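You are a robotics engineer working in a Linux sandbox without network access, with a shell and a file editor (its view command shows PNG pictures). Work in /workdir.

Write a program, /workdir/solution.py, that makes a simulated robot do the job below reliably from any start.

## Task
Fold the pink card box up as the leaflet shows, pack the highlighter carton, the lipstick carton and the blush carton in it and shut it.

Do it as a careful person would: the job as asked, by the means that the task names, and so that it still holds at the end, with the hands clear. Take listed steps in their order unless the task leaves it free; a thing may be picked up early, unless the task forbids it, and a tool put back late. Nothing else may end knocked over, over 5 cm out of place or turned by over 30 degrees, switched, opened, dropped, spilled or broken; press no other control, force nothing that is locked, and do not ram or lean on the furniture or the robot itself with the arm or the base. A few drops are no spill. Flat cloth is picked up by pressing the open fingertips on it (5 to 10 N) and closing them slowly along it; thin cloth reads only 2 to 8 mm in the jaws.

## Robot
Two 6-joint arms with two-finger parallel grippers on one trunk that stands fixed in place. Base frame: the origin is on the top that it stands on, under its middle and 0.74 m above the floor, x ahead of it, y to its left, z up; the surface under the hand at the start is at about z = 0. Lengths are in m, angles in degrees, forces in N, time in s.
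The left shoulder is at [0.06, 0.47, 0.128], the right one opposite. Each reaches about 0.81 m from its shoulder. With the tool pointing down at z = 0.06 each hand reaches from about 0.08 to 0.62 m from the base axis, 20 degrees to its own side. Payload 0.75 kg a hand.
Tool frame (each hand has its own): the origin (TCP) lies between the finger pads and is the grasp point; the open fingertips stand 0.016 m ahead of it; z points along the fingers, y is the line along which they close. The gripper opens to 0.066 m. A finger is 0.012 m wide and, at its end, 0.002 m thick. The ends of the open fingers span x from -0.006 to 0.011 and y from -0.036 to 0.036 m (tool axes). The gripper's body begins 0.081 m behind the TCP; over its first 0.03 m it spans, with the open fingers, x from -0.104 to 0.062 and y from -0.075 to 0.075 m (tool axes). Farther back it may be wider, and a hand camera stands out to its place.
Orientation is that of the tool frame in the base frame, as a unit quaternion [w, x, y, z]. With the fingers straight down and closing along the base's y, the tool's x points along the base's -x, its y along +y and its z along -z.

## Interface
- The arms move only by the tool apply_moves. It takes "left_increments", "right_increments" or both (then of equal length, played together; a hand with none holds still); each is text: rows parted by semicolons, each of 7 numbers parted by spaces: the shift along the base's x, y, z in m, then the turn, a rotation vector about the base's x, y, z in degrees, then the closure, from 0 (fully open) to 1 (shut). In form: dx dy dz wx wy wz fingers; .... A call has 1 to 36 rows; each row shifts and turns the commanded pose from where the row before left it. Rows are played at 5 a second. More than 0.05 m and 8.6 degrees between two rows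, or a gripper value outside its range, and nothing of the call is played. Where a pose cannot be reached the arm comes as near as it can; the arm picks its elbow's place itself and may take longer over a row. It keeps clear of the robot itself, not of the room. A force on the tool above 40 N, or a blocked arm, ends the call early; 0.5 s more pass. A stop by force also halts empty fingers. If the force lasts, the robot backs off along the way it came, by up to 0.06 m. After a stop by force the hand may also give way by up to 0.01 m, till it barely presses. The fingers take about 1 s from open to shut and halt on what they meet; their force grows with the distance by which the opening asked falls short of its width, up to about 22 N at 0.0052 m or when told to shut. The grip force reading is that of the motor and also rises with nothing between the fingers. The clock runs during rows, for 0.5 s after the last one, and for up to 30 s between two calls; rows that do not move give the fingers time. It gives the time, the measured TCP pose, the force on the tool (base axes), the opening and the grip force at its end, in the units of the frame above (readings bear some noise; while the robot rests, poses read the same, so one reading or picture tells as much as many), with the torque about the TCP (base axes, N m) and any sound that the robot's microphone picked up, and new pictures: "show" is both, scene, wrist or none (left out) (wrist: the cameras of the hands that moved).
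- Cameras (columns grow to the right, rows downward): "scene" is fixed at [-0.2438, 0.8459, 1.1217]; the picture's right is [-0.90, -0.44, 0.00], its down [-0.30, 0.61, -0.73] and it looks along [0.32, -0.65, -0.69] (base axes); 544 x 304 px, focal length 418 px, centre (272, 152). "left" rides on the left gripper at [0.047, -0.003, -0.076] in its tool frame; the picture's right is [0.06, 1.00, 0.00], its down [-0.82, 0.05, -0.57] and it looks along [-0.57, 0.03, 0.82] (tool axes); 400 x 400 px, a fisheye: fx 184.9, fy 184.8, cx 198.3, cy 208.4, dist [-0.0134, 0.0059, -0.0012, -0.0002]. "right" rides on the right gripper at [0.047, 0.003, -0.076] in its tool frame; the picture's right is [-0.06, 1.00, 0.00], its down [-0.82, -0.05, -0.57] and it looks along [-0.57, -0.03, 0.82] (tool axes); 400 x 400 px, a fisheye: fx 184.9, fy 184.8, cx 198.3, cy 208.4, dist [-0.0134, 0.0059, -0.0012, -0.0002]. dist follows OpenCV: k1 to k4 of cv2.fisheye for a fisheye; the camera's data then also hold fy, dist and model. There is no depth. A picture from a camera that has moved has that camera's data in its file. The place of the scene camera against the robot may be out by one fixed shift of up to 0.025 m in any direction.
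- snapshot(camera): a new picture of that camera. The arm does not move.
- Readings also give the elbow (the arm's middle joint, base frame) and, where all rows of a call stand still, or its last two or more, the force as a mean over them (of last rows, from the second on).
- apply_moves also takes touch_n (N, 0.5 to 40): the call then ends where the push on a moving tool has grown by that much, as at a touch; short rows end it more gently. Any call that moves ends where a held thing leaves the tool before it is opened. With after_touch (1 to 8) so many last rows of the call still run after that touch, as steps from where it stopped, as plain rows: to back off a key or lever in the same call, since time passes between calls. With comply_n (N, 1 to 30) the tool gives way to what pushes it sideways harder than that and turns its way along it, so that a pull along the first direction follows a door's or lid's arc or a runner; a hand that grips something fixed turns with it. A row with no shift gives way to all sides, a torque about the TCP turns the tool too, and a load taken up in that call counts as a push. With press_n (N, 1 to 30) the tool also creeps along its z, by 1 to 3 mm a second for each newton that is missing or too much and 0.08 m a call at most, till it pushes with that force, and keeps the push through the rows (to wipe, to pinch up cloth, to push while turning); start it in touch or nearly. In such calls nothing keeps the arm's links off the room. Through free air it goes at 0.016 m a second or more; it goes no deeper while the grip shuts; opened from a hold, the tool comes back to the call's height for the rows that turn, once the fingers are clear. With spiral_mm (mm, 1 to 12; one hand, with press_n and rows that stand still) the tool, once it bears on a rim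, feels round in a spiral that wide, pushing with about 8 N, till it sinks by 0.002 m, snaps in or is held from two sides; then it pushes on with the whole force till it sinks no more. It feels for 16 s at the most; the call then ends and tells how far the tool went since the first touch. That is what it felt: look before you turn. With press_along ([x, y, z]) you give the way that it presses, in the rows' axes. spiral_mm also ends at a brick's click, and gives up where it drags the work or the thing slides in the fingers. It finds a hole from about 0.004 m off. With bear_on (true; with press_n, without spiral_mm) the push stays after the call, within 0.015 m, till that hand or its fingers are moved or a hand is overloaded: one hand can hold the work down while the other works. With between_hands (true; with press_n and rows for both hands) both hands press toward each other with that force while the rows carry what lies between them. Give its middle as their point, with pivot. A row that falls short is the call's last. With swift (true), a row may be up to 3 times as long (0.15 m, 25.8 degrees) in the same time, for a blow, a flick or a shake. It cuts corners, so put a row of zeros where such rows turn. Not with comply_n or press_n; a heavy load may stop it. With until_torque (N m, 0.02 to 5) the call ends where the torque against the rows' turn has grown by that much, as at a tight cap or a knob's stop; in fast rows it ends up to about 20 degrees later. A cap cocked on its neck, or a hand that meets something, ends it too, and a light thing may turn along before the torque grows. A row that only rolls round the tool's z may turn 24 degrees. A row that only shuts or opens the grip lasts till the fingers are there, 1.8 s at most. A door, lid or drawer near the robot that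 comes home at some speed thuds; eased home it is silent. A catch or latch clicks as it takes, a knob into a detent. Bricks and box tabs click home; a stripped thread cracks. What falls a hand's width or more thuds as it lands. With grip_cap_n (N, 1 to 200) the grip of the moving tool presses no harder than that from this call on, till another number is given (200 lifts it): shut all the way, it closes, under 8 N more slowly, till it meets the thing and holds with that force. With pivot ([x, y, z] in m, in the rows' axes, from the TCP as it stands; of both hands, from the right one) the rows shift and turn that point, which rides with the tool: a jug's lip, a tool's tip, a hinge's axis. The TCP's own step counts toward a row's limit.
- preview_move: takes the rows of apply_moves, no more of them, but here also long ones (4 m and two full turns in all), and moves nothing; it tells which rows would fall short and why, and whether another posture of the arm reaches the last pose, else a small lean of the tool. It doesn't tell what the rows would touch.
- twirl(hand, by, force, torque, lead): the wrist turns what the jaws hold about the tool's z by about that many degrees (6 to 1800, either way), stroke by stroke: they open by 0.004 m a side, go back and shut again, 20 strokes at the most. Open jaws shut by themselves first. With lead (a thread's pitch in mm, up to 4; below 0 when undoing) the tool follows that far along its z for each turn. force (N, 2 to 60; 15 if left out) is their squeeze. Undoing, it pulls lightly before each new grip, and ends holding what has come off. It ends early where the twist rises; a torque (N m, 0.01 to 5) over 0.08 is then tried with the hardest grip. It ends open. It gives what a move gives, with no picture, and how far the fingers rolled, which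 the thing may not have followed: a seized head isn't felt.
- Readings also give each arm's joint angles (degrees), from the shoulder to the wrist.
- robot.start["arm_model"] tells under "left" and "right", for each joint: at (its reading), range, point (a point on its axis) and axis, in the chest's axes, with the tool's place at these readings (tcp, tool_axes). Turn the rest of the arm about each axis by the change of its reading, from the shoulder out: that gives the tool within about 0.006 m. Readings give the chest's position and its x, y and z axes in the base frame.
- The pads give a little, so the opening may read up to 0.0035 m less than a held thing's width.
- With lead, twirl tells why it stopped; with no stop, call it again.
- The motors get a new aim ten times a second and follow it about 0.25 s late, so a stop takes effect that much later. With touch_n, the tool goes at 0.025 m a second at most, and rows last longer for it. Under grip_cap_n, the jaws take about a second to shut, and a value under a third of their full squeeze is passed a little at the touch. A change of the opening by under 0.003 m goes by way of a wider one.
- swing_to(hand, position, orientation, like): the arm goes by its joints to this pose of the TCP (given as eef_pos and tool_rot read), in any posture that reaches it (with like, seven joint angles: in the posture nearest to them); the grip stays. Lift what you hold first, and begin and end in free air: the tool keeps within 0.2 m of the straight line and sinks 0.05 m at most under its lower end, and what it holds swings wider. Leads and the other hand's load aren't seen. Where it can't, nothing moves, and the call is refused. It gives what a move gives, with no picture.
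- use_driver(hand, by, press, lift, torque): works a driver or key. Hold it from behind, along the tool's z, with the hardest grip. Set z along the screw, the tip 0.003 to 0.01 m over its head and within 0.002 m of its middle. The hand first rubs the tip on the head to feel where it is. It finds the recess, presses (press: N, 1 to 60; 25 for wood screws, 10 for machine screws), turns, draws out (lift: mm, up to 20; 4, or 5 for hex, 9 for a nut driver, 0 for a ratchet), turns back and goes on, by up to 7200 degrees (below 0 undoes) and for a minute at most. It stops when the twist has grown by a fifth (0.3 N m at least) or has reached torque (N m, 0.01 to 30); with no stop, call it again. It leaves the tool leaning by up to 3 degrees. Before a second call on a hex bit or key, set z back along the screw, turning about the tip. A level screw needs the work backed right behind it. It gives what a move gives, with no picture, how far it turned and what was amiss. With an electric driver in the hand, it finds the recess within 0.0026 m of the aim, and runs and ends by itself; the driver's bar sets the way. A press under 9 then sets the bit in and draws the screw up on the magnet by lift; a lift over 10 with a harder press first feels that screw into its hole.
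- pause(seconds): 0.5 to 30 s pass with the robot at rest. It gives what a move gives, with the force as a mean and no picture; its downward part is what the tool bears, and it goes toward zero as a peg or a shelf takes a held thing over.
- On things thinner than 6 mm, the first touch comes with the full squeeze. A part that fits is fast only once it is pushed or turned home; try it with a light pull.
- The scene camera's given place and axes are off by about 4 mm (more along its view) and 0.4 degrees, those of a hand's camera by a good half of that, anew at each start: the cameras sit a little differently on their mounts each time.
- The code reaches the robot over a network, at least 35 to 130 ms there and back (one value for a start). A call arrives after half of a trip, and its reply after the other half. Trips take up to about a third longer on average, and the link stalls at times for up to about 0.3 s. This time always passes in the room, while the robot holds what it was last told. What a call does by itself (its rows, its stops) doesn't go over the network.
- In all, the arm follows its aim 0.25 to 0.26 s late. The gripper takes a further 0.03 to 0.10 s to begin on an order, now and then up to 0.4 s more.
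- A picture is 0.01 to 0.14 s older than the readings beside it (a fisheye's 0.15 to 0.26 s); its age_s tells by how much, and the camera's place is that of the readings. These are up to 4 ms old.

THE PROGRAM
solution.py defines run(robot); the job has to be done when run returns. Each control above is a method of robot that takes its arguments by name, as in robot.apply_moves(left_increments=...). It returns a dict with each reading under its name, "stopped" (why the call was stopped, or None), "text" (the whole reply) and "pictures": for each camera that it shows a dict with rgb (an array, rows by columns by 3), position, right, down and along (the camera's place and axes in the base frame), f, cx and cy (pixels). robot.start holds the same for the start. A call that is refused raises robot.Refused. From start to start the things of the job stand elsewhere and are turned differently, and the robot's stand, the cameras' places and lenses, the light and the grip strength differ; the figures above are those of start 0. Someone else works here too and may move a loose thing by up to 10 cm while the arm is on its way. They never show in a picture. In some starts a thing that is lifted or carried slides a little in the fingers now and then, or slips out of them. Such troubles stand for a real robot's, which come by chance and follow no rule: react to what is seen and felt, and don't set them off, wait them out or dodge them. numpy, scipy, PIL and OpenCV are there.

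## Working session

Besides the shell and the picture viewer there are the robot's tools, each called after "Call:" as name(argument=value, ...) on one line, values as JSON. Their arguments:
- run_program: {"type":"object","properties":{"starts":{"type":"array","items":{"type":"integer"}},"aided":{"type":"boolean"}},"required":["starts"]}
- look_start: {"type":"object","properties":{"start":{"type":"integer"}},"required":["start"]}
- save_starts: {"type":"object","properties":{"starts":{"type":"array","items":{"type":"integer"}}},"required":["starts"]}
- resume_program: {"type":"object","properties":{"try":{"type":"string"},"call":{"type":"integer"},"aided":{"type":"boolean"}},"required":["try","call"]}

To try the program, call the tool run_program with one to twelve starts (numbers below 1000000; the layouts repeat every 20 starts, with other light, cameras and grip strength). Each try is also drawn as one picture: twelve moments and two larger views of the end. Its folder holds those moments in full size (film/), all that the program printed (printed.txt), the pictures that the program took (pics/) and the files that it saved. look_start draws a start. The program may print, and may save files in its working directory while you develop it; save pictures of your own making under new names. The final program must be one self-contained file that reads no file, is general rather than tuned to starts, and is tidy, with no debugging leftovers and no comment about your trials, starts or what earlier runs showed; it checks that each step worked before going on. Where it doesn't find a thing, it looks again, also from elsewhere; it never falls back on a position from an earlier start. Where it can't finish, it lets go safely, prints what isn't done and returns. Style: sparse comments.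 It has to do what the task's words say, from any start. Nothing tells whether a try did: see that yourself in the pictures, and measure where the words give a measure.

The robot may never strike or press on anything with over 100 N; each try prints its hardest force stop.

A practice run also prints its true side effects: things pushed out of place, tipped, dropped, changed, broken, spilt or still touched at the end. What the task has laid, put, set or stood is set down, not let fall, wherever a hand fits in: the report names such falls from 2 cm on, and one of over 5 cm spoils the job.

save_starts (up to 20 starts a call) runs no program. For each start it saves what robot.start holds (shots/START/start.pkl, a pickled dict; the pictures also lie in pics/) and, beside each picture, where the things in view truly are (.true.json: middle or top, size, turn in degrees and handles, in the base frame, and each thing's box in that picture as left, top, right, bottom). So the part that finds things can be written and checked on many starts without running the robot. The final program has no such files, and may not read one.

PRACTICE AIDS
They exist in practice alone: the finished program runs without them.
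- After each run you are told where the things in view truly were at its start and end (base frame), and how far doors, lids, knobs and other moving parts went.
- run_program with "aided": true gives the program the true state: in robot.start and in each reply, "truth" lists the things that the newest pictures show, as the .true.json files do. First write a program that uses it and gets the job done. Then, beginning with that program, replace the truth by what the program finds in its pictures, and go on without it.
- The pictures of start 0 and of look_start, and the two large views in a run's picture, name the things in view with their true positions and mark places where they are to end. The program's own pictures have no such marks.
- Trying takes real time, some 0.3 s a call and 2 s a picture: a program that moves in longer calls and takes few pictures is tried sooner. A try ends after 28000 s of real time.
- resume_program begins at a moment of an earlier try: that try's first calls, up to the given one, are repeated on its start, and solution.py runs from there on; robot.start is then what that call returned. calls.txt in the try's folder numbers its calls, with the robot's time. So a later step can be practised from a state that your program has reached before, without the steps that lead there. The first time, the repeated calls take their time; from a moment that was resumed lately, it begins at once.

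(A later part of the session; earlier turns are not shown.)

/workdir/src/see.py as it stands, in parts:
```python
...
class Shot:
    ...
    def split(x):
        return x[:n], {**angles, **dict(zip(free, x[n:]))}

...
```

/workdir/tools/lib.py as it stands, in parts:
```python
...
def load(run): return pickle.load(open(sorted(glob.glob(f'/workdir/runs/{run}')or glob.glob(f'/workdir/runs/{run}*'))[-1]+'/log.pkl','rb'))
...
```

Call:
run_program(starts=[0,2,3,8,10,17], aided=true)

```text
start 0: the program ran to its end; ended at 840 s after 311 calls; force stops 0; side effects: none; picture: runs/035_start0/film.png
truly, at the start (base frame, m): pink card box middle [0.155, -0.057, 0.001], turned -113.0 degrees; highlighter carton middle [0.01, -0.301, 0.017], turned -92.0 degrees; pink card box inside top [0.157, -0.058, 0.003], turned -113.0 degrees; lipstick carton middle [0.097, -0.313, 0.019], turned -103.0 degrees; blush carton middle [0.184, -0.324, 0.017], turned -106.0 degrees; white wash cloth middle [0.305, -0.492, 0.019], its own corners [[0.378, -0.444, 0.003], [0.371, -0.555, 0.003], [0.236, -0.451, 0.003], [0.378, -0.417, 0.013]], 36% lying open; pink card box right lid wing middle [0.282, -0.227, 0.001], turned to 0.0 degrees (shut 90.0, open 0.0); lilac tray middle [0.44, -0.755, 0.018], turned -90.0 degrees; narrow work board middle [0.097, -0.313, 0.004], turned -98.0 degrees; white tray middle [0.125, -0.712, 0.018], turned -90.0 degrees; pink card box right back ear middle [0.194, -0.201, 0.001], turned to 0.0 degrees (shut 90.0, open 0.0); pink card box lid flap middle [0.397, -0.16, 0.001], turned to 0.0 degrees (shut 90.0, open 0.0); pink card box lid middle [0.32, -0.127, 0.001], turned to -0.0 degrees (shut 90.0, open 0.0)
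truly, at the end (base frame, m): pink card box middle [0.243, 0.022, 0.001], turned -9.0 degrees; highlighter carton middle [0.01, -0.301, 0.017], turned -92.0 degrees; pink card box inside top [0.244, 0.023, 0.003], turned -9.0 degrees; lipstick carton middle [0.247, 0.021, 0.014], turned -101.0 degrees; blush carton middle [0.184, -0.324, 0.017], turned -106.0 degrees; pink card box lid flap middle [0.277, 0.237, 0.115], turned to 49.1 degrees (shut 90.0, open 0.0); pink card box lid middle [0.269, 0.183, 0.061], turned to 0.3 degrees (shut 90.0, open 0.0); pink card box left lid wing middle [0.181, 0.189, 0.079], turned to 89.9 degrees (shut 90.0, open 0.0); pink card box right lid wing middle [0.353, 0.162, 0.079], turned to 91.7 degrees (shut 90.0, open 0.0); narrow work board middle [0.097, -0.313, 0.004], turned -98.0 degrees; pink card box back wall middle [0.257, 0.109, 0.015], turned to 31.4 degrees (shut 90.0, open 0.0); pink card box left back ear middle [0.191, 0.095, 0.028], turned to 86.3 degrees (shut 90.0, open 0.0); pink card box right back ear middle [0.317, 0.076, 0.029], turned to 86.6 degrees (shut 90.0, open 0.0); pink card box left side middle [0.153, 0.036, 0.028], turned to 89.7 degrees (shut 90.0, open 0.0); pink card box right side middle [0.335, 0.008, 0.028], turned to 86.8 degrees (shut 90.0, open 0.0); white tray middle [0.125, -0.712, 0.018], turned -90.0 degrees
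truly, parts that move: pink card box right lid wing turns from 90 (shut) to 0 (open) degrees: 0 at the start, 0 to 172 on the way, 91.7 at the end; pink card box right back ear turns from 90 (shut) to 0 (open) degrees: 0 at the start, -80.4 to 162.1 on the way, 86.6 at the end; pink card box lid flap turns from 90 (shut) to 0 (open) degrees: 0 at the start, 0 to 98.2 on the way, 49.1 at the end; pink card box lid turns from 90 (shut) to 0 (open) degrees: -0 at the start, -1.3 to 9 on the way, 0.3 at the end; pink card box back wall turns from 90 (shut) to 0 (open) degrees: -0 at the start, -0.5 to 84.5 on the way, 31.4 at the end; pink card box right side turns from 90 (shut) to 0 (open) degrees: -0 at the start, -0 to 163.4 on the way, 86.8 at the end; pink card box left side turns from 90 (shut) to 0 (open) degrees: -0 at the start, -0 to 163.7 on the way, 89.7 at the end; pink card box left front ear turns from 90 (shut) to 0 (open) degrees: -0 at the start, -80.4 to 163.5 on the way, 89.6 at the end

start 2: the program ran to its end; ended at 625 s after 250 calls; force stops 0; side effects: none; picture: runs/035_start2/film.png
truly, at the start (base frame, m): pink card box middle [0.192, -0.033, 0.001], turned -98.0 degrees; highlighter carton middle [0.066, -0.263, 0.017], turned -83.0 degrees; pink card box inside top [0.194, -0.034, 0.003], turned -98.0 degrees; lipstick carton middle [0.154, -0.261, 0.019], turned -94.0 degrees; blush carton middle [0.242, -0.259, 0.017], turned -97.0 degrees; white wash cloth middle [0.305, -0.442, 0.019], its own corners [[0.378, -0.394, 0.003], [0.371, -0.505, 0.003], [0.236, -0.401, 0.003], [0.378, -0.367, 0.013]], 36% lying open; lilac tray middle [0.44, -0.705, 0.018], turned -90.0 degrees; pink card box right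 lid wing middle [0.358, -0.165, 0.001], turned to 0.0 degrees (shut 90.0, open 0.0); narrow work board middle [0.154, -0.261, 0.004], turned -89.0 degrees; pink card box right back ear middle [0.266, -0.162, 0.001], turned to 0.0 degrees (shut 90.0, open 0.0); white tray middle [0.125, -0.662, 0.018], turned -90.0 degrees
truly, at the end (base frame, m): pink card box middle [0.265, 0.049, 0.001], turned -19.0 degrees; highlighter carton middle [0.066, -0.263, 0.017], turned -83.0 degrees; pink card box inside top [0.265, 0.051, 0.003], turned -19.0 degrees; lipstick carton middle [0.154, -0.261, 0.019], turned -94.0 degrees; blush carton middle [0.242, -0.259, 0.017], turned -97.0 degrees; pink card box left lid wing middle [0.221, 0.256, 0.001], turned to 0.5 degrees (shut 90.0, open 0.0); pink card box lid flap middle [0.348, 0.298, 0.001], turned to 0.2 degrees (shut 90.0, open 0.0); pink card box lid middle [0.322, 0.219, 0.001], turned to -0.0 degrees (shut 90.0, open 0.0); narrow work board middle [0.154, -0.261, 0.004], turned -89.0 degrees; pink card box left back ear middle [0.226, 0.131, 0.028], turned to 85.6 degrees (shut 90.0, open 0.0); white wash cloth middle [0.305, -0.442, 0.019], its own corners [[0.378, -0.394, 0.003], [0.371, -0.505, 0.003], [0.236, -0.401, 0.003], [0.378, -0.367, 0.013]], 36% lying open; pink card box back wall middle [0.294, 0.136, 0.001], turned to 0.0 degrees (shut 90.0, open 0.0); pink card box right lid wing middle [0.424, 0.188, 0.001], turned to 0.2 degrees (shut 90.0, open 0.0); pink card box right back ear middle [0.346, 0.09, 0.029], turned to 85.4 degrees (shut 90.0, open 0.0); pink card box inner wall middle [0.229, -0.057, 0.055], turned to 22.0 degrees (shut 90.0, open 0.0); pink card box left side middle [0.178, 0.078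, 0.028], turned to 89.3 degrees (shut 90.0, open 0.0)
truly, parts that move: pink card box right lid wing turns from 90 (shut) to 0 (open) degrees: 0 at the start, 0 to 0.3 on the way, 0.2 at the end; pink card box right back ear turns from 90 (shut) to 0 (open) degrees: 0 at the start, -80.4 to 162.6 on the way, 85.4 at the end; pink card box right side turns from 90 (shut) to 0 (open) degrees: -0 at the start, -0 to 163.4 on the way, 86.6 at the end; pink card box left side turns from 90 (shut) to 0 (open) degrees: -0 at the start, -0 to 163.3 on the way, 89.3 at the end; pink card box left back ear turns from 90 (shut) to 0 (open) degrees: 0 at the start, -80.4 to 161.1 on the way, 85.6 at the end; pink card box right front ear turns from 90 (shut) to 0 (open) degrees: -0 at the start, -79.4 to 0.1 on the way, -38.9 at the end; pink card box left front ear turns from 90 (shut) to 0 (open) degrees: -0 at the start, -79.6 to 162.1 on the way, 86.2 at the end; pink card box back wall turns from 90 (shut) to 0 (open) degrees: -0 at the start, -0.6 to 0.5 on the way, 0 at the end

start 3: the program ran to its end; ended at 0 s after 0 calls; force stops 0; side effects: none; picture: runs/035_start3/film.png
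truly, at the start (base frame, m): pink card box middle [0.169, 0.031, 0.001], turned -102.0 degrees; highlighter carton middle [0.059, -0.241, 0.017], turned -84.0 degrees; pink card box inside top [0.171, 0.031, 0.003], turned -102.0 degrees; lipstick carton middle [0.147, -0.242, 0.019], turned -95.0 degrees; blush carton middle [0.235, -0.242, 0.017], turned -98.0 degrees; pink card box back wall middle [0.259, 0.012, 0.001], turned to -0.0 degrees (shut 90.0, open 0.0); pink card box lid middle [0.345, -0.005, 0.001], turned to -0.0 degrees (shut 90.0, open 0.0); pink card box right back ear middle [0.235, -0.103, 0.001], turned to 0.0 degrees (shut 90.0, open 0.0); pink card box right lid wing middle [0.326, -0.111, 0.001], turned to 0.0 degrees (shut 90.0, open 0.0); white wash cloth middle [0.305, -0.442, 0.019], its own corners [[0.377, -0.395, 0.003], [0.37, -0.505, 0.003], [0.236, -0.401, 0.003], [0.378, -0.367, 0.013]], 36% lying open; pink card box left back ear middle [0.282, 0.127, 0.001], turned to 0.0 degrees (shut 90.0, open 0.0); pink card box left lid wing middle [0.37, 0.099, 0.001], turned to 0.0 degrees (shut 90.0, open 0.0); pink card box lid flap middle [0.426, -0.022, 0.001], turned to 0.0 degrees (shut 90.0, open 0.0); pink card box right side middle [0.145, -0.084, 0.001], turned to -0.0 degrees (shut 90.0, open 0.0); pink card box left side middle [0.193, 0.146, 0.001], turned to -0.0 degrees (shut 90.0, open 0.0); pink card box front wall middle [0.079, 0.05, 0.001], turned to -0.0 degrees (shut 90.0, open 0.0)
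truly, at the end (base frame, m): pink card box middle [0.169, 0.031, 0.001], turned -102.0 degrees; highlighter carton middle [0.059, -0.241, 0.017], turned -84.0 degrees; pink card box inside top [0.171, 0.031, 0.003], turned -102.0 degrees; lipstick carton middle [0.147, -0.242, 0.019], turned -95.0 degrees; blush carton middle [0.235, -0.242, 0.017], turned -98.0 degrees; pink card box back wall middle [0.259, 0.012, 0.001], turned to -0.0 degrees (shut 90.0, open 0.0); pink card box lid middle [0.345, -0.005, 0.001], turned to -0.0 degrees (shut 90.0, open 0.0); pink card box right back ear middle [0.235, -0.103, 0.001], turned to 0.0 degrees (shut 90.0, open 0.0); pink card box right lid wing middle [0.326, -0.111, 0.001], turned to 0.0 degrees (shut 90.0, open 0.0); white wash cloth middle [0.305, -0.442, 0.019], its own corners [[0.377, -0.395, 0.003], [0.37, -0.505, 0.003], [0.236, -0.401, 0.003], [0.378, -0.367, 0.013]], 36% lying open; pink card box left back ear middle [0.282, 0.127, 0.001], turned to 0.0 degrees (shut 90.0, open 0.0); pink card box left lid wing middle [0.37, 0.099, 0.001], turned to 0.0 degrees (shut 90.0, open 0.0); pink card box lid flap middle [0.426, -0.022, 0.001], turned to 0.0 degrees (shut 90.0, open 0.0); pink card box right side middle [0.145, -0.084, 0.001], turned to -0.0 degrees (shut 90.0, open 0.0); pink card box left side middle [0.193, 0.146, 0.001], turned to -0.0 degrees (shut 90.0, open 0.0); pink card box front wall middle [0.079, 0.05, 0.001], turned to -0.0 degrees (shut 90.0, open 0.0)
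truly, parts that move: pink card box back wall turns from 90 (shut) to 0 (open) degrees: -0 at the start, -0 to -0 on the way, -0 at the end; pink card box lid turns from 90 (shut) to 0 (open) degrees: -0 at the start, -0 to -0 on the way, -0 at the end; pink card box right back ear turns from 90 (shut) to 0 (open) degrees: 0 at the start, 0 to 0 on the way, 0 at the end; pink card box right lid wing turns from 90 (shut) to 0 (open) degrees: 0 at the start, 0 to 0 on the way, 0 at the end; pink card box left back ear turns from 90 (shut) to 0 (open) degrees: 0 at the start, 0 to 0 on the way, 0 at the end; pink card box left lid wing turns from 90 (shut) to 0 (open) degrees: 0 at the start, 0 to 0 on the way, 0 at the end; pink card box lid flap turns from 90 (shut) to 0 (open) degrees: 0 at the start, 0 to 0 on the way, 0 at the end; pink card box right side turns from 90 (shut) to 0 (open) degrees: -0 at the start, -0 to -0 on the way, -0 at the end

start 8: the program ran to its end; ended at 502 s after 187 calls; force stops 0; side effects: none; picture: runs/035_start8/film.png
truly, at the start (base frame, m): pink card box middle [0.155, -0.092, 0.001], turned -103.0 degrees; highlighter carton middle [0.054, -0.334, 0.017], turned -80.0 degrees; pink card box inside top [0.156, -0.092, 0.003], turned -103.0 degrees; lipstick carton middle [0.141, -0.329, 0.019], turned -91.0 degrees; blush carton middle [0.229, -0.323, 0.017], turned -94.0 degrees; white wash cloth middle [0.305, -0.492, 0.019], its own corners [[0.377, -0.445, 0.003], [0.37, -0.555, 0.003], [0.236, -0.451, 0.003], [0.378, -0.417, 0.013]], 36% lying open; pink card box right lid wing middle [0.309, -0.237, 0.001], turned to 0.0 degrees (shut 90.0, open 0.0); narrow work board middle [0.141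, -0.329, 0.004], turned -86.0 degrees; pink card box right back ear middle [0.217, -0.227, 0.001], turned to 0.0 degrees (shut 90.0, open 0.0); pink card box right side middle [0.128, -0.207, 0.001], turned to -0.0 degrees (shut 90.0, open 0.0); pink card box lid middle [0.329, -0.132, 0.001], turned to -0.0 degrees (shut 90.0, open 0.0); pink card box lid flap middle [0.411, -0.151, 0.001], turned to 0.0 degrees (shut 90.0, open 0.0); pink card box back wall middle [0.244, -0.113, 0.001], turned to -0.0 degrees (shut 90.0, open 0.0); pink card box right front ear middle [0.039, -0.186, 0.001], turned to -0.0 degrees (shut 90.0, open 0.0); pink card box left lid wing middle [0.357, -0.029, 0.001], turned to 0.0 degrees (shut 90.0, open 0.0); pink card box left back ear middle [0.27, 0.002, 0.001], turned to 0.0 degrees (shut 90.0, open 0.0)
truly, at the end (base frame, m): pink card box middle [0.237, -0.236, 0.021], turned -7.0 degrees; highlighter carton middle [0.054, -0.334, 0.017], turned -80.0 degrees; pink card box inside top [0.237, -0.235, 0.022], turned -7.0 degrees; lipstick carton middle [0.141, -0.329, 0.019], turned -91.0 degrees; blush carton middle [0.229, -0.323, 0.017], turned -94.0 degrees; pink card box inner wall middle [0.23, -0.309, 0.096], turned to 22.6 degrees (shut 90.0, open 0.0); pink card box wall top middle [0.227, -0.328, 0.076], turned to 57.0 degrees (shut 90.0, open 0.0); pink card box front wall middle [0.228, -0.315, 0.051], turned to 49.6 degrees (shut 90.0, open 0.0); pink card box right front ear middle [0.338, -0.331, 0.053], turned to -39.2 degrees (shut 90.0, open 0.0); pink card box right side middle [0.33, -0.244, 0.044], turned to 86.6 degrees (shut 90.0, open 0.0); pink card box left front ear middle [0.169, -0.289, 0.057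], turned to 86.9 degrees (shut 90.0, open 0.0); pink card box right back ear middle [0.31, -0.177, 0.038], turned to 84.9 degrees (shut 90.0, open 0.0); pink card box left side middle [0.147, -0.222, 0.05], turned to 89.3 degrees (shut 90.0, open 0.0); pink card box left back ear middle [0.183, -0.161, 0.041], turned to 85.2 degrees (shut 90.0, open 0.0); pink card box back wall middle [0.248, -0.146, 0.01], turned to 2.8 degrees (shut 90.0, open 0.0); narrow work board middle [0.141, -0.329, 0.004], turned -86.0 degrees
truly, parts that move: pink card box right lid wing turns from 90 (shut) to 0 (open) degrees: 0 at the start, 0 to 0.5 on the way, 0.5 at the end; pink card box right back ear turns from 90 (shut) to 0 (open) degrees: 0 at the start, -80.4 to 161.2 on the way, 84.9 at the end; pink card box right side turns from 90 (shut) to 0 (open) degrees: -0 at the start, -0 to 163.5 on the way, 86.6 at the end; pink card box lid turns from 90 (shut) to 0 (open) degrees: -0 at the start, -0.1 to 5.7 on the way, 2.8 at the end; pink card box lid flap turns from 90 (shut) to 0 (open) degrees: 0 at the start, 0 to 0.9 on the way, 0.6 at the end; pink card box back wall turns from 90 (shut) to 0 (open) degrees: -0 at the start, -0.7 to 6.9 on the way, 2.8 at the end; pink card box right front ear turns from 90 (shut) to 0 (open) degrees: -0 at the start, -79.9 to 0.1 on the way, -39.2 at the end; pink card box left lid wing turns from 90 (shut) to 0 (open) degrees: 0 at the start, 0 to 0.3 on the way, 0.3 at the end

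start 10: the program ran to its end; ended at 903 s after 330 calls; force stops 2, the hardest at 50 N; side effects: none; picture: runs/035_start10/film.png
truly, at the start (base frame, m): pink card box middle [0.186, -0.053, 0.001], turned -65.0 degrees; highlighter carton middle [0.291, -0.328, 0.017], turned 97.0 degrees; pink card box inside top [0.187, -0.052, 0.003], turned -65.0 degrees; lipstick carton middle [0.203, -0.33, 0.019], turned 86.0 degrees; blush carton middle [0.115, -0.332, 0.017], turned 83.0 degrees; white wash cloth middle [0.305, -0.492, 0.019], its own corners [[0.377, -0.445, 0.003], [0.37, -0.555, 0.003], [0.236, -0.451, 0.003], [0.378, -0.417, 0.013]], 36% lying open; narrow work board middle [0.203, -0.33, 0.004], turned 91.0 degrees; pink card box right side middle [0.236, -0.159, 0.001], turned to -0.0 degrees (shut 90.0, open 0.0); pink card box right back ear middle [0.319, -0.12, 0.001], turned to 0.0 degrees (shut 90.0, open 0.0); pink card box right front ear middle [0.153, -0.198, 0.001], turned to -0.0 degrees (shut 90.0, open 0.0); lilac tray middle [0.44, -0.755, 0.018], turned -90.0 degrees; pink card box right lid wing middle [0.397, -0.071, 0.001], turned to 0.0 degrees (shut 90.0, open 0.0); pink card box left lid wing middle [0.305, 0.122, 0.001], turned to 0.0 degrees (shut 90.0, open 0.0)
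truly, at the end (base frame, m): pink card box middle [0.237, 0.017, 0.001], turned -11.0 degrees; highlighter carton middle [0.292, -0.328, 0.017], turned 98.0 degrees; pink card box inside top [0.237, 0.019, 0.003], turned -11.0 degrees; lipstick carton middle [0.239, 0.02, 0.014], turned 79.0 degrees; blush carton middle [0.115, -0.332, 0.017], turned 83.0 degrees; pink card box lid flap middle [0.276, 0.229, 0.119], turned to 47.1 degrees (shut 90.0, open 0.0); pink card box lid middle [0.266, 0.176, 0.062], turned to 5.0 degrees (shut 90.0, open 0.0); pink card box left lid wing middle [0.179, 0.184, 0.08], turned to 89.9 degrees (shut 90.0, open 0.0); pink card box right lid wing middle [0.35, 0.152, 0.08], turned to 91.4 degrees (shut 90.0, open 0.0); narrow work board middle [0.203, -0.33, 0.004], turned 91.0 degrees; pink card box back wall middle [0.253, 0.104, 0.014], turned to 29.7 degrees (shut 90.0, open 0.0); pink card box left back ear middle [0.187, 0.092, 0.027], turned to 86.4 degrees (shut 90.0, open 0.0); pink card box right back ear middle [0.31, 0.069, 0.027], turned to 86.4 degrees (shut 90.0, open 0.0); white wash cloth middle [0.305, -0.492, 0.019], its own corners [[0.377, -0.445, 0.003], [0.37, -0.555, 0.003], [0.236, -0.451, 0.003], [0.378, -0.417, 0.013]], 36% lying open; pink card box wall top middle [0.225, -0.045, 0.054], turned to 84.1 degrees (shut 90.0, open 0.0); pink card box front wall middle [0.225, -0.047, 0.028], turned to 89.5 degrees (shut 90.0, open 0.0)
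truly, parts that move: pink card box right side turns from 90 (shut) to 0 (open) degrees: -0 at the start, -0 to 163.3 on the way, 90 at the end; pink card box right back ear turns from 90 (shut) to 0 (open) degrees: 0 at the start, -80.4 to 161.1 on the way, 86.4 at the end; pink card box right front ear turns from 90 (shut) to 0 (open) degrees: -0 at the start, -79.6 to 162.5 on the way, 89.6 at the end; pink card box right lid wing turns from 90 (shut) to 0 (open) degrees: 0 at the start, 0 to 172 on the way, 91.4 at the end; pink card box left lid wing turns from 90 (shut) to 0 (open) degrees: 0 at the start, 0 to 171.4 on the way, 89.9 at the end; pink card box left back ear turns from 90 (shut) to 0 (open) degrees: 0 at the start, -80.4 to 161.5 on the way, 86.4 at the end; pink card box front wall turns from 90 (shut) to 0 (open) degrees: -0 at the start, -0 to 90.5 on the way, 89.5 at the end; pink card box wall top turns from 90 (shut) to 0 (open) degrees: -0 at the start, -0 to 98.4 on the way, 84.1 at the end

start 17: the program ran to its end; ended at 634 s after 254 calls; force stops 0; side effects: none; picture: runs/035_start17/film.png
truly, at the start (base frame, m): pink card box middle [0.198, -0.055, 0.001], turned -82.0 degrees; highlighter carton middle [0.041, -0.322, 0.017], turned -76.0 degrees; pink card box inside top [0.199, -0.055, 0.003], turned -82.0 degrees; lipstick carton middle [0.129, -0.31, 0.019], turned -87.0 degrees; blush carton middle [0.216, -0.297, 0.017], turned -90.0 degrees; white wash cloth middle [0.305, -0.492, 0.019], its own corners [[0.378, -0.444, 0.003], [0.371, -0.555, 0.003], [0.236, -0.451, 0.003], [0.378, -0.417, 0.013]], 36% lying open; narrow work board middle [0.129, -0.31, 0.004], turned -82.0 degrees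; pink card box right back ear middle [0.305, -0.158, 0.001], turned to 0.0 degrees (shut 90.0, open 0.0); pink card box right side middle [0.214, -0.171, 0.001], turned to -0.0 degrees (shut 90.0, open 0.0); pink card box right lid wing middle [0.394, -0.135, 0.001], turned to 0.0 degrees (shut 90.0, open 0.0); pink card box right front ear middle [0.123, -0.184, 0.001], turned to -0.0 degrees (shut 90.0, open 0.0); pink card box left lid wing middle [0.363, 0.077, 0.001], turned to 0.0 degrees (shut 90.0, open 0.0)
truly, at the end (base frame, m): pink card box middle [0.268, 0.052, 0.001], turned -16.0 degrees; highlighter carton middle [0.041, -0.322, 0.017], turned -76.0 degrees; pink card box inside top [0.269, 0.053, 0.003], turned -16.0 degrees; lipstick carton middle [0.129, -0.31, 0.019], turned -87.0 degrees; blush carton middle [0.216, -0.297, 0.017], turned -90.0 degrees; pink card box left lid wing middle [0.217, 0.257, 0.001], turned to 0.1 degrees (shut 90.0, open 0.0); pink card box lid middle [0.319, 0.224, 0.001], turned to -0.0 degrees (shut 90.0, open 0.0); pink card box lid flap middle [0.342, 0.304, 0.001], turned to -0.0 degrees (shut 90.0, open 0.0); pink card box left back ear middle [0.226, 0.132, 0.028], turned to 86.0 degrees (shut 90.0, open 0.0); narrow work board middle [0.129, -0.31, 0.004], turned -82.0 degrees; pink card box back wall middle [0.294, 0.14, 0.001], turned to 0.0 degrees (shut 90.0, open 0.0); pink card box right lid wing middle [0.422, 0.197, 0.001], turned to 0.2 degrees (shut 90.0, open 0.0); pink card box right back ear middle [0.347, 0.096, 0.028], turned to 86.2 degrees (shut 90.0, open 0.0); pink card box inner wall middle [0.226, -0.092, 0.001], turned to -0.5 degrees (shut 90.0, open 0.0); white wash cloth middle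 [0.305, -0.492, 0.019], its own corners [[0.378, -0.444, 0.003], [0.371, -0.555, 0.003], [0.236, -0.451, 0.003], [0.378, -0.417, 0.013]], 36% lying open; pink card box left side middle [0.18, 0.078, 0.028], turned to 88.9 degrees (shut 90.0, open 0.0)
truly, parts that move: pink card box right back ear turns from 90 (shut) to 0 (open) degrees: 0 at the start, -80.4 to 162.2 on the way, 86.2 at the end; pink card box right side turns from 90 (shut) to 0 (open) degrees: -0 at the start, -0 to 163.7 on the way, 88.5 at the end; pink card box right lid wing turns from 90 (shut) to 0 (open) degrees: 0 at the start, 0 to 0.3 on the way, 0.2 at the end; pink card box right front ear turns from 90 (shut) to 0 (open) degrees: -0 at the start, -80.3 to 0.1 on the way, -39.5 at the end; pink card box left lid wing turns from 90 (shut) to 0 (open) degrees: 0 at the start, 0 to 0.1 on the way, 0.1 at the end; pink card box left back ear turns from 90 (shut) to 0 (open) degrees: 0 at the start, -80.4 to 161.4 on the way, 86 at the end; pink card box left side turns from 90 (shut) to 0 (open) degrees: -0 at the start, -0 to 163.3 on the way, 88.9 at the end; pink card box back wall turns from 90 (shut) to 0 (open) degrees: -0 at the start, -0.9 to 1 on the way, 0 at the end
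```

```bash
cd /workdir; cat > ps <<'E'
#!/bin/bash
# summary of a run: steps, vision, troubles
for r in "$@"; do d=$(ls -d runs/${r} | tail -1); echo "## $d"; grep -v -e '^=====' -e '^$' -e 'find_blank' -e '^   \[' $d/printed.txt | grep -e '^[^#]' -e "\['" -e '\["' | grep -v -e '== -> True' | python3 -c "
import sys,re
for l in sys.stdin:
    l=l.rstrip()
    if 'find_box' in l:
        a,b=l.split(' share '); l=a.replace('find_box','box')+' '+b[:4]+' '+' '.join(m[0] for m in re.finditer(r'\w+=(-?\d+)\((-?\d+|nan)\)',b) if m[2]=='nan' or abs(int(m[1])-int(m[2]))>3)
    print(' '.join(l.split())[:${W:-200}])
"; done
E
chmod +x ps; ./ps 035_start3 035_start0 035_start2
```

```text
## runs/035_start3
== 0 finding the flat box t=0
finding the flat box: the left hand cannot reach [281. -13. 193.]
== 0 finding the flat box t=0
finding the flat box: the left hand cannot reach [281. -13. 193.]
== 0 finding the flat box t=0
finding the flat box: the left hand cannot reach [281. -13. 193.]
Not done: finding the flat box; raising the right side; raising the left side; turning in the back ears; turning in the front ears; rolling over and locking the front wall; folding the lid's flap; fol
t=0 real 0
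## runs/035_start0
== 0 finding the flat box t=6
calibrate [150. -60.1 -23.6] err [-5. -3.1 -0.6]
== 1 raising the right side t=88
box [161.3 7.1 -2.4] err [0.3 0.2 0.2] 0.98
box [162.7 6.5 -2. ] err [ 0.7 -0.4 0.5] 0.97 rfe=112(-40)
== 2 raising the left side t=159
box [162.7 6.6 -2.5] err [ 0.7 -0.3 0.1] 0.95 rfe=112(-40) lfe=111(-40)
== 3 turning in the back ears t=207
box [256.4 48.8 104.2] err [ 1.3 -1.1 -0.3] 0.99 rfe=123(-40) lfe=114(-40)
box [257.7 49.3 103.9] err [ 1.7 -0.6 -0.5] 0.98 rfe=125(-39) lfe=117(-40)
== 4 turning in the front ears t=301
box [265.4 49.3 72.6] err [ 1.3 -1.6 0.1] 0.91 rfe=125(-39) lfe=117(-40)
box [265.7 49.3 72.6] err [ 1.7 -0.6 0.1] 0.96 rfe=96(-39)
== -> False
== 4 turning in the front ears t=341
box [266.1 48.2 72.5] err [ 1.1 -1.7 0.1] 0.96 rfe=96(-39)
== 5 rolling over and locking the front wall t=384
#153 lock_front |r[-54 -23 14] e[0.8 -1.1 3.7] F[2 0 -1] ['stopped in row 2 (right hand): the held thing left the tool; the commanded pose is now the measured one'] iw=60
#158 lock_front |r[-61 -23 12] e[1.7 -0.7 3.6] F[2 1 17] o7.1 ['heard: click, click'] iw=97 wt=84
box [266.1 49.7 72.5] err [ 1.1 -1.2 0.1] 1.00 rfe=96(-39)
== 6 folding the lid's flap t=464
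box [283. -65.6 95. ] err [-0. -1.5 -0.4] 0.98 rfe=95(-39)
box [284.9 -66.9 95.4] err [-0.1 -1.7 -0. ] 0.96 rfe=95(-39)
== 7 folding the left wing t=527
box [173.1 10.9 0.2] err [ 1.1 0.1 -0.3] 0.98 rfe=95(-39)
box [174.2 11. -0.2] err [1.2 0.2 0.4] 0.99 rfe=95(-39)
== 8 folding the right wing t=610
box [174.9 10.3 0.3] err [ 0.9 -0.6 -0.2] 0.98 rfe=95(-39)
== 9 raising the back wall t=660
box [239.1 17.2 80.3] err [ 1.1 -1.6 -0.1] 0.98 rfe=95(-39)
box [239.1 17.7 80.5] err [ 1.1 -1.1 0. ] 0.94 rfe=95(-39)
== 10 packing the lipstick carton t=736
spot_carton 0.51 [ 102. -312. 90.]
spot_carton 0.53 [ 94. -312. 90.]
measure_carton 0.23 [ 91.1 -313.4 78. ]
box [239.2 17.4 80.6] err [ 1.2 -1.5 0.2] 0.99 rfe=95(-39)
spot_carton 0.73 [184.1 90.1 165. ]
== -> False
== 10 packing the lipstick carton t=768
spot_carton 0.27 [ 14.4 -273.2 155. ]
spot_carton 0.30 [ -46.5 -422.7 150. ]
measure_carton 0.13 [ -43.9 -419.7 139. ]
#290 shoot |r[-456 167 116] e[43.6 -4.1 7.2] F[3 8 9] ["right hand out of reach, approached as far as the arm can: row 8 (row 8: the arm would meet the robot's body; "]
packing the lipstick carton: a hand fell short
== 10 packing the lipstick carton t=799
spot_carton 0.27 [ 14.4 -273.2 155. ]
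spot_carton 0.29 [ -43.9 -417.4 140. ]
measure_carton 0.12 [ -47.5 -421.7 150. ]
spot_carton 0.39 [ -17.8 -333.5 170. ]
measure_carton 0.23 [ -13.4 -384.8 162. ]
#299 shoot |r[-484 170 118] e[-18.7 16.8 6.3] F[4 4 7] ["right hand out of reach, approached as far as the arm can: row 12 (row 12: the arm would meet the robot's body"]
packing the lipstick carton: a hand fell short
#301 park |l[262 22 158] e[-0.1 -0.4 -1.5] F[-3 -4 1] |r[-484 170 118] e[-158.6 195.6 -34.4] F[4 4 8] ["right hand out of reach, approached as far as the arm can: row 1 (row 1: the arm would meet the 
#303 park |l[264 24 162] e[1.2 1.9 1.5] F[0 -1 -2] |r[-484 170 118] e[-158.6 195.6 -34.4] F[4 5 8] ["right hand out of reach, approached as far as the arm can: row 1 (row 1: the arm would meet the rob
#305 park |l[262 22 163] e[-0.2 -0.1 3.4] F[2 3 -1] |r[-484 170 118] e[-158.6 195.6 -34.4] F[4 4 8] ["right hand out of reach, approached as far as the arm can: row 1 (row 1: the arm would meet the ro
#307 park |l[261 21 158] e[-1.4 -1.3 -1.6] F[-1 0 1] |r[-484 170 118] e[-158.6 195.6 -34.4] F[4 4 8] ["right hand out of reach, approached as far as the arm can: row 1 (row 1: the arm would meet the r
#309 park |l[262 22 158] e[-0.6 0. -2. ] F[-3 -4 0] |r[-484 170 118] e[-158.6 195.6 -34.4] F[4 4 8] ["right hand out of reach, approached as far as the arm can: row 1 (row 1: the arm would meet the ro
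#311 park |l[263 22 161] e[0.6 0.2 0.9] F[-2 -2 -1] |r[-484 170 118] e[-158.6 195.6 -34.4] F[3 4 8] ["right hand out of reach, approached as far as the arm can: row 1 (row 1: the arm would meet the ro
Not done: packing the lipstick carton; packing the highlighter carton; packing the blush carton; shutting the lid
t=840 real 1198
## runs/035_start2
== 0 finding the flat box t=6
calibrate [191.6 -32.5 -8.1] err [-0.4 0.5 -0.1]
== 1 raising the right side t=88
box [166.5 9. 0.1] err [-0.1 -0.5 0.2] 0.98
box [167.6 8.9 0.3] err [-0. 0.4 0.4] 0.98 rfe=111(-39)
== 2 raising the left side t=160
box [167.7 8.4 -0.1] err [ 0.1 -0.2 -0.1] 0.95 rfe=109(-39) lfe=111(-40)
== 3 turning in the back ears t=208
box [257. 49.3 103.9] err [ 0.4 0.8 -0. ] 0.98 rfe=112(-39) lfe=114(-40)
box [256.9 50.1 103.7] err [ 0.3 0.6 -0.3] 0.98 rfe=117(-39) lfe=116(-40)
== 4 turning in the front ears t=300
box [264.9 47.8 72.1] err [-0.7 0.2 0.1] 0.92 rfe=117(-39) lfe=116(-40)
box [265.6 47.3 72.1] err [ 0. -0.3 0.1] 0.97 rfe=96(-39)
== -> False
== 4 turning in the front ears t=340
box [266.3 46.3 72.1] err [-0.3 -0.2 0.1] 0.95 rfe=96(-39)
== 5 rolling over and locking the front wall t=383
#153 roll_front |r[-36 -20 24] e[1.7 1.9 0.4] F[-3 1 0] ['stopped in row 4 (right hand): the held thing left the tool; the commanded pose is now the measured one'] iw=46
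rolling over and locking the front wall: stopped in row 4 (right hand): the held thing left the tool; the commanded pose is now the measured one
== 5 rolling over and locking the front wall t=439
box [271.1 59.5 72. ] err [ 0.5 -0.1 0.1] 0.91 rfe=96(-39) wt=79(28) iw=92(22)
== -> False
== 5 rolling over and locking the front wall t=517
box [265.2 48.8 72.1] err [-0.4 -0.7 0.2] 0.91 rfe=96(-39) fw=31(49) wt=75(28) iw=85(22)
box [264.6 49.6 71.6] err [-0. 0.1 0.7] 0.74 rfe=96(-39) fw=31(25) wt=81(48) iw=88(22)
== -> False
Not done: rolling over and locking the front wall; folding the lid's flap; folding the left wing; folding the right wing; raising the back wall; packing the lipstick carton; packing the highlighter ca
t=625 real 868
```

```bash
cd /workdir && W=170 ./ps 035_start8 035_start10 035_start17 | sed 's/ rfe=[0-9]*(-[34][09])//; s/ lfe=[0-9]*(-[34][09])//'; python3 - <<'E'
import pickle
for i in range(21):
    s=pickle.load(open(f'/workdir/shots/{i}/start.pkl','rb')); print(i,s['left_eef_pos'],s['left_joint angles'],s['right_joint angles'])
E
```

```text
## runs/035_start8
== 0 finding the flat box t=5
calibrate [152. -91.9 -13. ] err [-3. 0.1 0. ]
== 1 raising the right side t=87
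box [164.4 5.2 0.4] err [ 0.4 -1. 0.4] 0.96
box [165. 4.5 0.7] err [ 0. -0.6 -0.3] 0.97
== 2 raising the left side t=159
box [165.6 5.4 0.3] err [0.6 0.2 0.2] 0.94
== 3 turning in the back ears t=204
box [256.3 50.1 104.1] err [ 1.3 -0. 0. ] 0.99
box [255. 50.9 104.5] err [ 1. -0.3 0.4] 0.97
== 4 turning in the front ears t=295
box [264.2 50.1 72.5] err [ 0.2 -0.1 0.5] 0.91
box [264.6 49.1 72.5] err [ 0.5 -0.1 0.5] 0.97
== -> False
== 4 turning in the front ears t=334
box [266.3 47.6 72.5] err [ 0.3 -0.5 0.5] 0.96
== 5 rolling over and locking the front wall t=380
#152 roll_front |r[-38 -22 23] e[-0.3 -0.4 0.1] F[-4 0 -2] ['stopped in row 4 (right hand): the held thing left the tool; the commanded pose is now the measured one'] pin
rolling over and locking the front wall: stopped in row 4 (right hand): the held thing left the tool; the commanded pose is now the measured one
== 5 rolling over and locking the front wall t=435
rolling over and locking the front wall: the left hand closed on nothing
== 5 rolling over and locking the front wall t=468
rolling over and locking the front wall: the left hand closed on nothing
Not done: rolling over and locking the front wall; folding the lid's flap; folding the left wing; folding the right wing; raising the back wall; packing the lipstick cart
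t=502 real 693
## runs/035_start10
== 0 finding the flat box t=6
calibrate [189.8 -50.8 25.7] err [3.8 2.2 0.7]
== 1 raising the right side t=98
box [170. -0.3 6.3] err [-0.8 -0.4 -0.5] 0.95
box [163.7 6.3 2. ] err [-1.1 -0.9 -0.7] 0.96
box [164.3 5.9 2.3] err [-0.5 -1.3 -0.4] 0.96
== 2 raising the left side t=190
box [165.4 6.9 1.9] err [-0.4 -0.3 -0.8] 0.95
== 3 turning in the back ears t=237
box [256.9 49.4 104. ] err [ 0.1 0.2 -0.7] 0.99
box [257.7 50.3 104. ] err [-0.1 0.2 -0.7] 0.98
== 4 turning in the front ears t=329
box [265.5 49.3 72.4] err [-0.3 0.1 -0.3] 0.92
box [266.4 47.8 72.3] err [-0.4 -0.4 -0.4] 0.97
== -> False
== 4 turning in the front ears t=369
box [267.1 46.6 72.4] err [-0.7 0.4 -0.3] 0.99
== -> False
== 4 turning in the front ears t=412
box [268.4 45.8 72.6] err [-0.4 -0.3 -0.1] 0.98
== 5 rolling over and locking the front wall t=456
#169 lock_front |r[-54 -22 15] e[0.8 0.1 5.1] F[-4 1 1] ['stopped in row 2 (right hand): the held thing left the tool; the commanded pose is now the measured one'] iw=60
#176 lock_front |r[-63.4 -23.2 4.3] e[-0.9 -1.2 -3.7] F[0 0 -3] ['heard: click, click'] iw=95 wt=84
box [268.3 47. 72.6] err [-0.5 -1.1 -0.1] 1.00
== 6 folding the lid's flap t=537
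box [285.3 -65.8 95.1] err [ 0.5 0. -0.6] 0.99
box [287. -66.6 95.6] err [ 0.2 0.2 -0.1] 0.99 lbe=82(86)
== 7 folding the left wing t=603
box [171.3 11.4 0.4] err [-0.5 0.3 -0.3] 1.00 lbe=82(86)
box [173. 12.1 -0.3] err [ 0.2 -0.1 0. ] 1.00 rbe=82(86) lbe=82(86)
== 8 folding the right wing t=686
box [175. 9.9 0.6] err [-0.8 -0.3 -0.2] 0.97 rbe=82(86)
== 9 raising the back wall t=735
box [239. 19.2 79.8] err [-0.8 0.1 0.1] 1.00 rbe=81(86) lbe=82(86)
box [240.1 20. 79.8] err [-0.7 0.9 0.1] 0.98 rbe=82(86) lbe=82(86)
== 10 packing the lipstick carton t=813
spot_carton 0.56 [ 212.1 -326.1 85. ]
spot_carton 0.61 [ 213.9 -328.3 85. ]
measure_carton 0.38 [ 211.4 -327.7 88. ]
box [240.3 19. 79.8] err [-0.5 -0.1 0.1] 1.00 rbe=82(86)
spot_carton 0.72 [186.1 91.5 170. ]
== -> False
== 10 packing the lipstick carton t=844
spot_carton 0.20 [ 296.1 -322.9 95. ]
spot_carton 0.22 [ 286.6 -286.8 10. ]
spot_carton 0.32 [ 338.2 -300.8 85. ]
spot_carton 0.39 [ 338.2 -302.8 90. ]
measure_carton 0.24 [ 339.2 -323.8 94. ]
spot_carton 0.40 [ 338.8 -305.7 85. ]
measure_carton 0.24 [ 339.6 -326.7 95. ]
#313 pack |r[-323 -159 26] e[-0.5 -0.3 13.4] F[0 1 6] ['stopped in row 4 (right hand): the force on the tool passed its limit at 46 N (the readings are from after the']
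packing the lipstick carton: stopped in row 4 (right hand): the force on the tool passed its limit at 46 N (the readings are from after the stop); the commanded pose is n
== 10 packing the lipstick carton t=873
spot_carton 0.20 [ 296.1 -322.9 95. ]
spot_carton 0.25 [ 288.6 -286.4 10. ]
spot_carton 0.33 [ 338. -300. 90.]
spot_carton 0.41 [ 338. -302. 90.]
measure_carton 0.25 [ 339.2 -321.5 95. ]
spot_carton 0.42 [ 339.2 -305.5 90. ]
measure_carton 0.24 [ 339.4 -326.6 96. ]
#324 pack |r[-322 -159 26] e[0.8 -0.4 13.4] F[0 1 6] ['stopped in row 4 (right hand): the force on the tool passed its limit at 50 N (the readings are from after the'] hi
packing the lipstick carton: stopped in row 4 (right hand): the force on the tool passed its limit at 50 N (the readings are from after the stop); the commanded pose is n
Not done: packing the lipstick carton; packing the highlighter carton; packing the blush carton; shutting the lid
t=903 real 1228
## runs/035_start17
== 0 finding the flat box t=5
calibrate [198.1 -54.1 7.9] err [ 0.1 0.9 -0.1]
== 1 raising the right side t=87
box [167.6 4.7 1.7] err [ 0.5 -0.2 -0.2] 0.96
box [165.7 6.6 1.3] err [ 0.6 -0.3 -0.6] 0.95
box [166.5 6.6 1.6] err [ 0.4 -0.3 -0.3] 0.96
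== 2 raising the left side t=176
box [166.9 7.4 1.3] err [ 0.8 0.6 -0.6] 0.96
== 3 turning in the back ears t=223
box [258.8 49.4 104.3] err [ 1.7 -0.5 -0.6] 0.97
box [259.4 50.3 104.2] err [ 1.3 -0.5 -0.6] 0.97
== 4 turning in the front ears t=314
box [266. 48.3 72.5] err [ 0.9 -0.5 -0.4] 0.93
box [266.2 48.1 72.5] err [ 1.1 0.3 -0.4] 0.97
== -> False
== 4 turning in the front ears t=353
box [266.6 47.8 72.5] err [ 1.5 -0.1 -0.3] 0.97
== 5 rolling over and locking the front wall t=396
box [267.5 48.7 72.6] err [ 1.4 -0.2 -0.2] 0.85 wt=83(-1) iw=87(-0)
== -> False
== 5 rolling over and locking the front wall t=475
box [269.3 50.6 73.1] err [ 2.2 -1.3 0.2] 0.85 fw=4(0) wt=85(-0) iw=85(-0)
== -> False
== 5 rolling over and locking the front wall t=553
box [269.6 52.1 73.3] err [ 1.5 -0.8 -0.5] 0.84 lfe=90(86) fw=4(0) wt=84(-0) iw=86(-0)
== -> False
Not done: rolling over and locking the front wall; folding the lid's flap; folding the left wing; folding the right wing; raising the back wall; packing the lipstick cart
t=634 real 860
0 [0.3961, 0.4707, 0.2462] [-0.1, -3.9, 0.0, 91.1, 0.0, 93.5, -0.2] [-2.6, -12.9, 0.0, 99.6, 0.0, 94.0, -2.6]
1 [0.3952, 0.47, 0.203] [0.1, -3.8, 0.0, 99.3, -0.1, 85.4, 0.0] [36.1, -10.6, 0.0, 80.5, -0.1, 111.0, 36.0]
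2 [0.396, 0.47, 0.2698] [0.1, -3.3, 0.0, 85.9, -0.1, 98.4, 0.0] [3.6, -3.6, 0.0, 85.2, -0.1, 99.3, 3.5]
3 [0.2886, -0.0124, 0.2077] [64.6, 46.1, 0.0, 21.5, 0.0, 112.8, 64.3] [19.8, -19.4, 0.0, 104.3, -0.1, 95.8, 19.6]
4 [0.3965, 0.471, 0.2723] [-0.1, -3.3, 0.0, 85.4, 0.0, 98.7, -0.2] [-3.4, -16.0, 0.0, 97.5, 0.1, 99.3, -3.7]
5 [0.3961, 0.4698, 0.2668] [0.1, -3.5, 0.0, 86.7, -0.2, 97.7, 0.2] [10.5, -16.4, 0.0, 98.7, 0.1, 98.5, 10.3]
6 [0.3962, 0.4706, 0.2532] [-0.2, -3.7, 0.0, 89.6, 0.1, 95.0, -0.2] [16.1, -9.6, 0.0, 95.0, -0.1, 95.3, 16.0]
7 [0.3967, 0.471, 0.2897] [-0.1, -2.7, 0.0, 81.3, 0.0, 102.2, -0.2] [4.6, -21.5, 0.0, 98.9, -0.1, 103.1, 4.5]
8 [0.3963, 0.4706, 0.2483] [-0.1, -3.8, 0.0, 90.6, 0.0, 94.0, -0.2] [23.0, -18.5, 0.0, 104.2, -0.1, 95.0, 23.2]
9 [0.3965, 0.4692, 0.2695] [0.2, -3.4, 0.0, 86.1, -0.1, 98.1, 0.1] [20.7, -19.3, 0.0, 101.2, -0.1, 98.8, 20.5]
10 [0.3964, 0.4693, 0.252] [0.1, -3.7, 0.0, 89.8, -0.1, 94.7, 0.1] [9.5, -9.8, 0.0, 95.4, 0.1, 95.1, 9.3]
11 [0.3952, 0.4708, 0.2028] [-0.1, -3.8, 0.0, 99.3, 0.0, 85.4, -0.2] [-4.1, -15.8, 0.0, 92.1, 0.1, 104.4, -4.1]
12 [0.3955, 0.4695, 0.2034] [0.2, -3.8, 0.0, 99.2, -0.1, 85.4, -0.2] [-0.1, -16.9, 0.0, 92.1, 0.1, 105.4, -0.1]
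13 [0.3951, 0.4698, 0.2033] [0.1, -3.8, 0.0, 99.2, -0.1, 85.5, 0.1] [21.3, -17.7, 0.0, 95.3, 0.0, 103.1, 21.2]
14 [0.3953, 0.4707, 0.2031] [-0.1, -3.8, 0.0, 99.2, 0.0, 85.4, -0.2] [4.4, -6.5, 0.0, 80.3, 0.1, 106.9, 4.3]
15 [0.2877, -0.0146, 0.2044] [64.8, 49.4, 0.0, 15.8, 0.0, 115.8, 64.5] [8.5, -8.3, 0.0, 96.3, -0.1, 92.7, 8.3]
16 [0.3966, 0.4697, 0.2653] [0.2, -3.4, 0.0, 87.0, -0.1, 97.4, 0.1] [8.9, -7.5, 0.0, 90.3, -0.1, 98.1, 8.7]
17 [0.3952, 0.4696, 0.2033] [0.1, -3.8, 0.0, 99.2, -0.1, 85.4, 0.1] [19.4, -16.1, 0.0, 90.2, -0.1, 106.6, 19.3]
18 [0.3963, 0.4709, 0.2253] [-0.2, -3.9, 0.0, 95.2, 0.0, 89.5, -0.2] [20.4, -13.1, 0.0, 103.8, 0.2, 90.1, 20.2]
19 [0.3951, 0.4705, 0.2029] [-0.1, -3.8, 0.0, 99.3, 0.1, 85.4, -0.1] [24.0, -17.0, 0.0, 91.4, 0.1, 106.3, 23.9]Traceback (most recent call last):
  File "<stdin>", line 3, in <module>
FileNotFoundError: [Errno 2] No such file or directory: '/workdir/shots/20/start.pkl'
```

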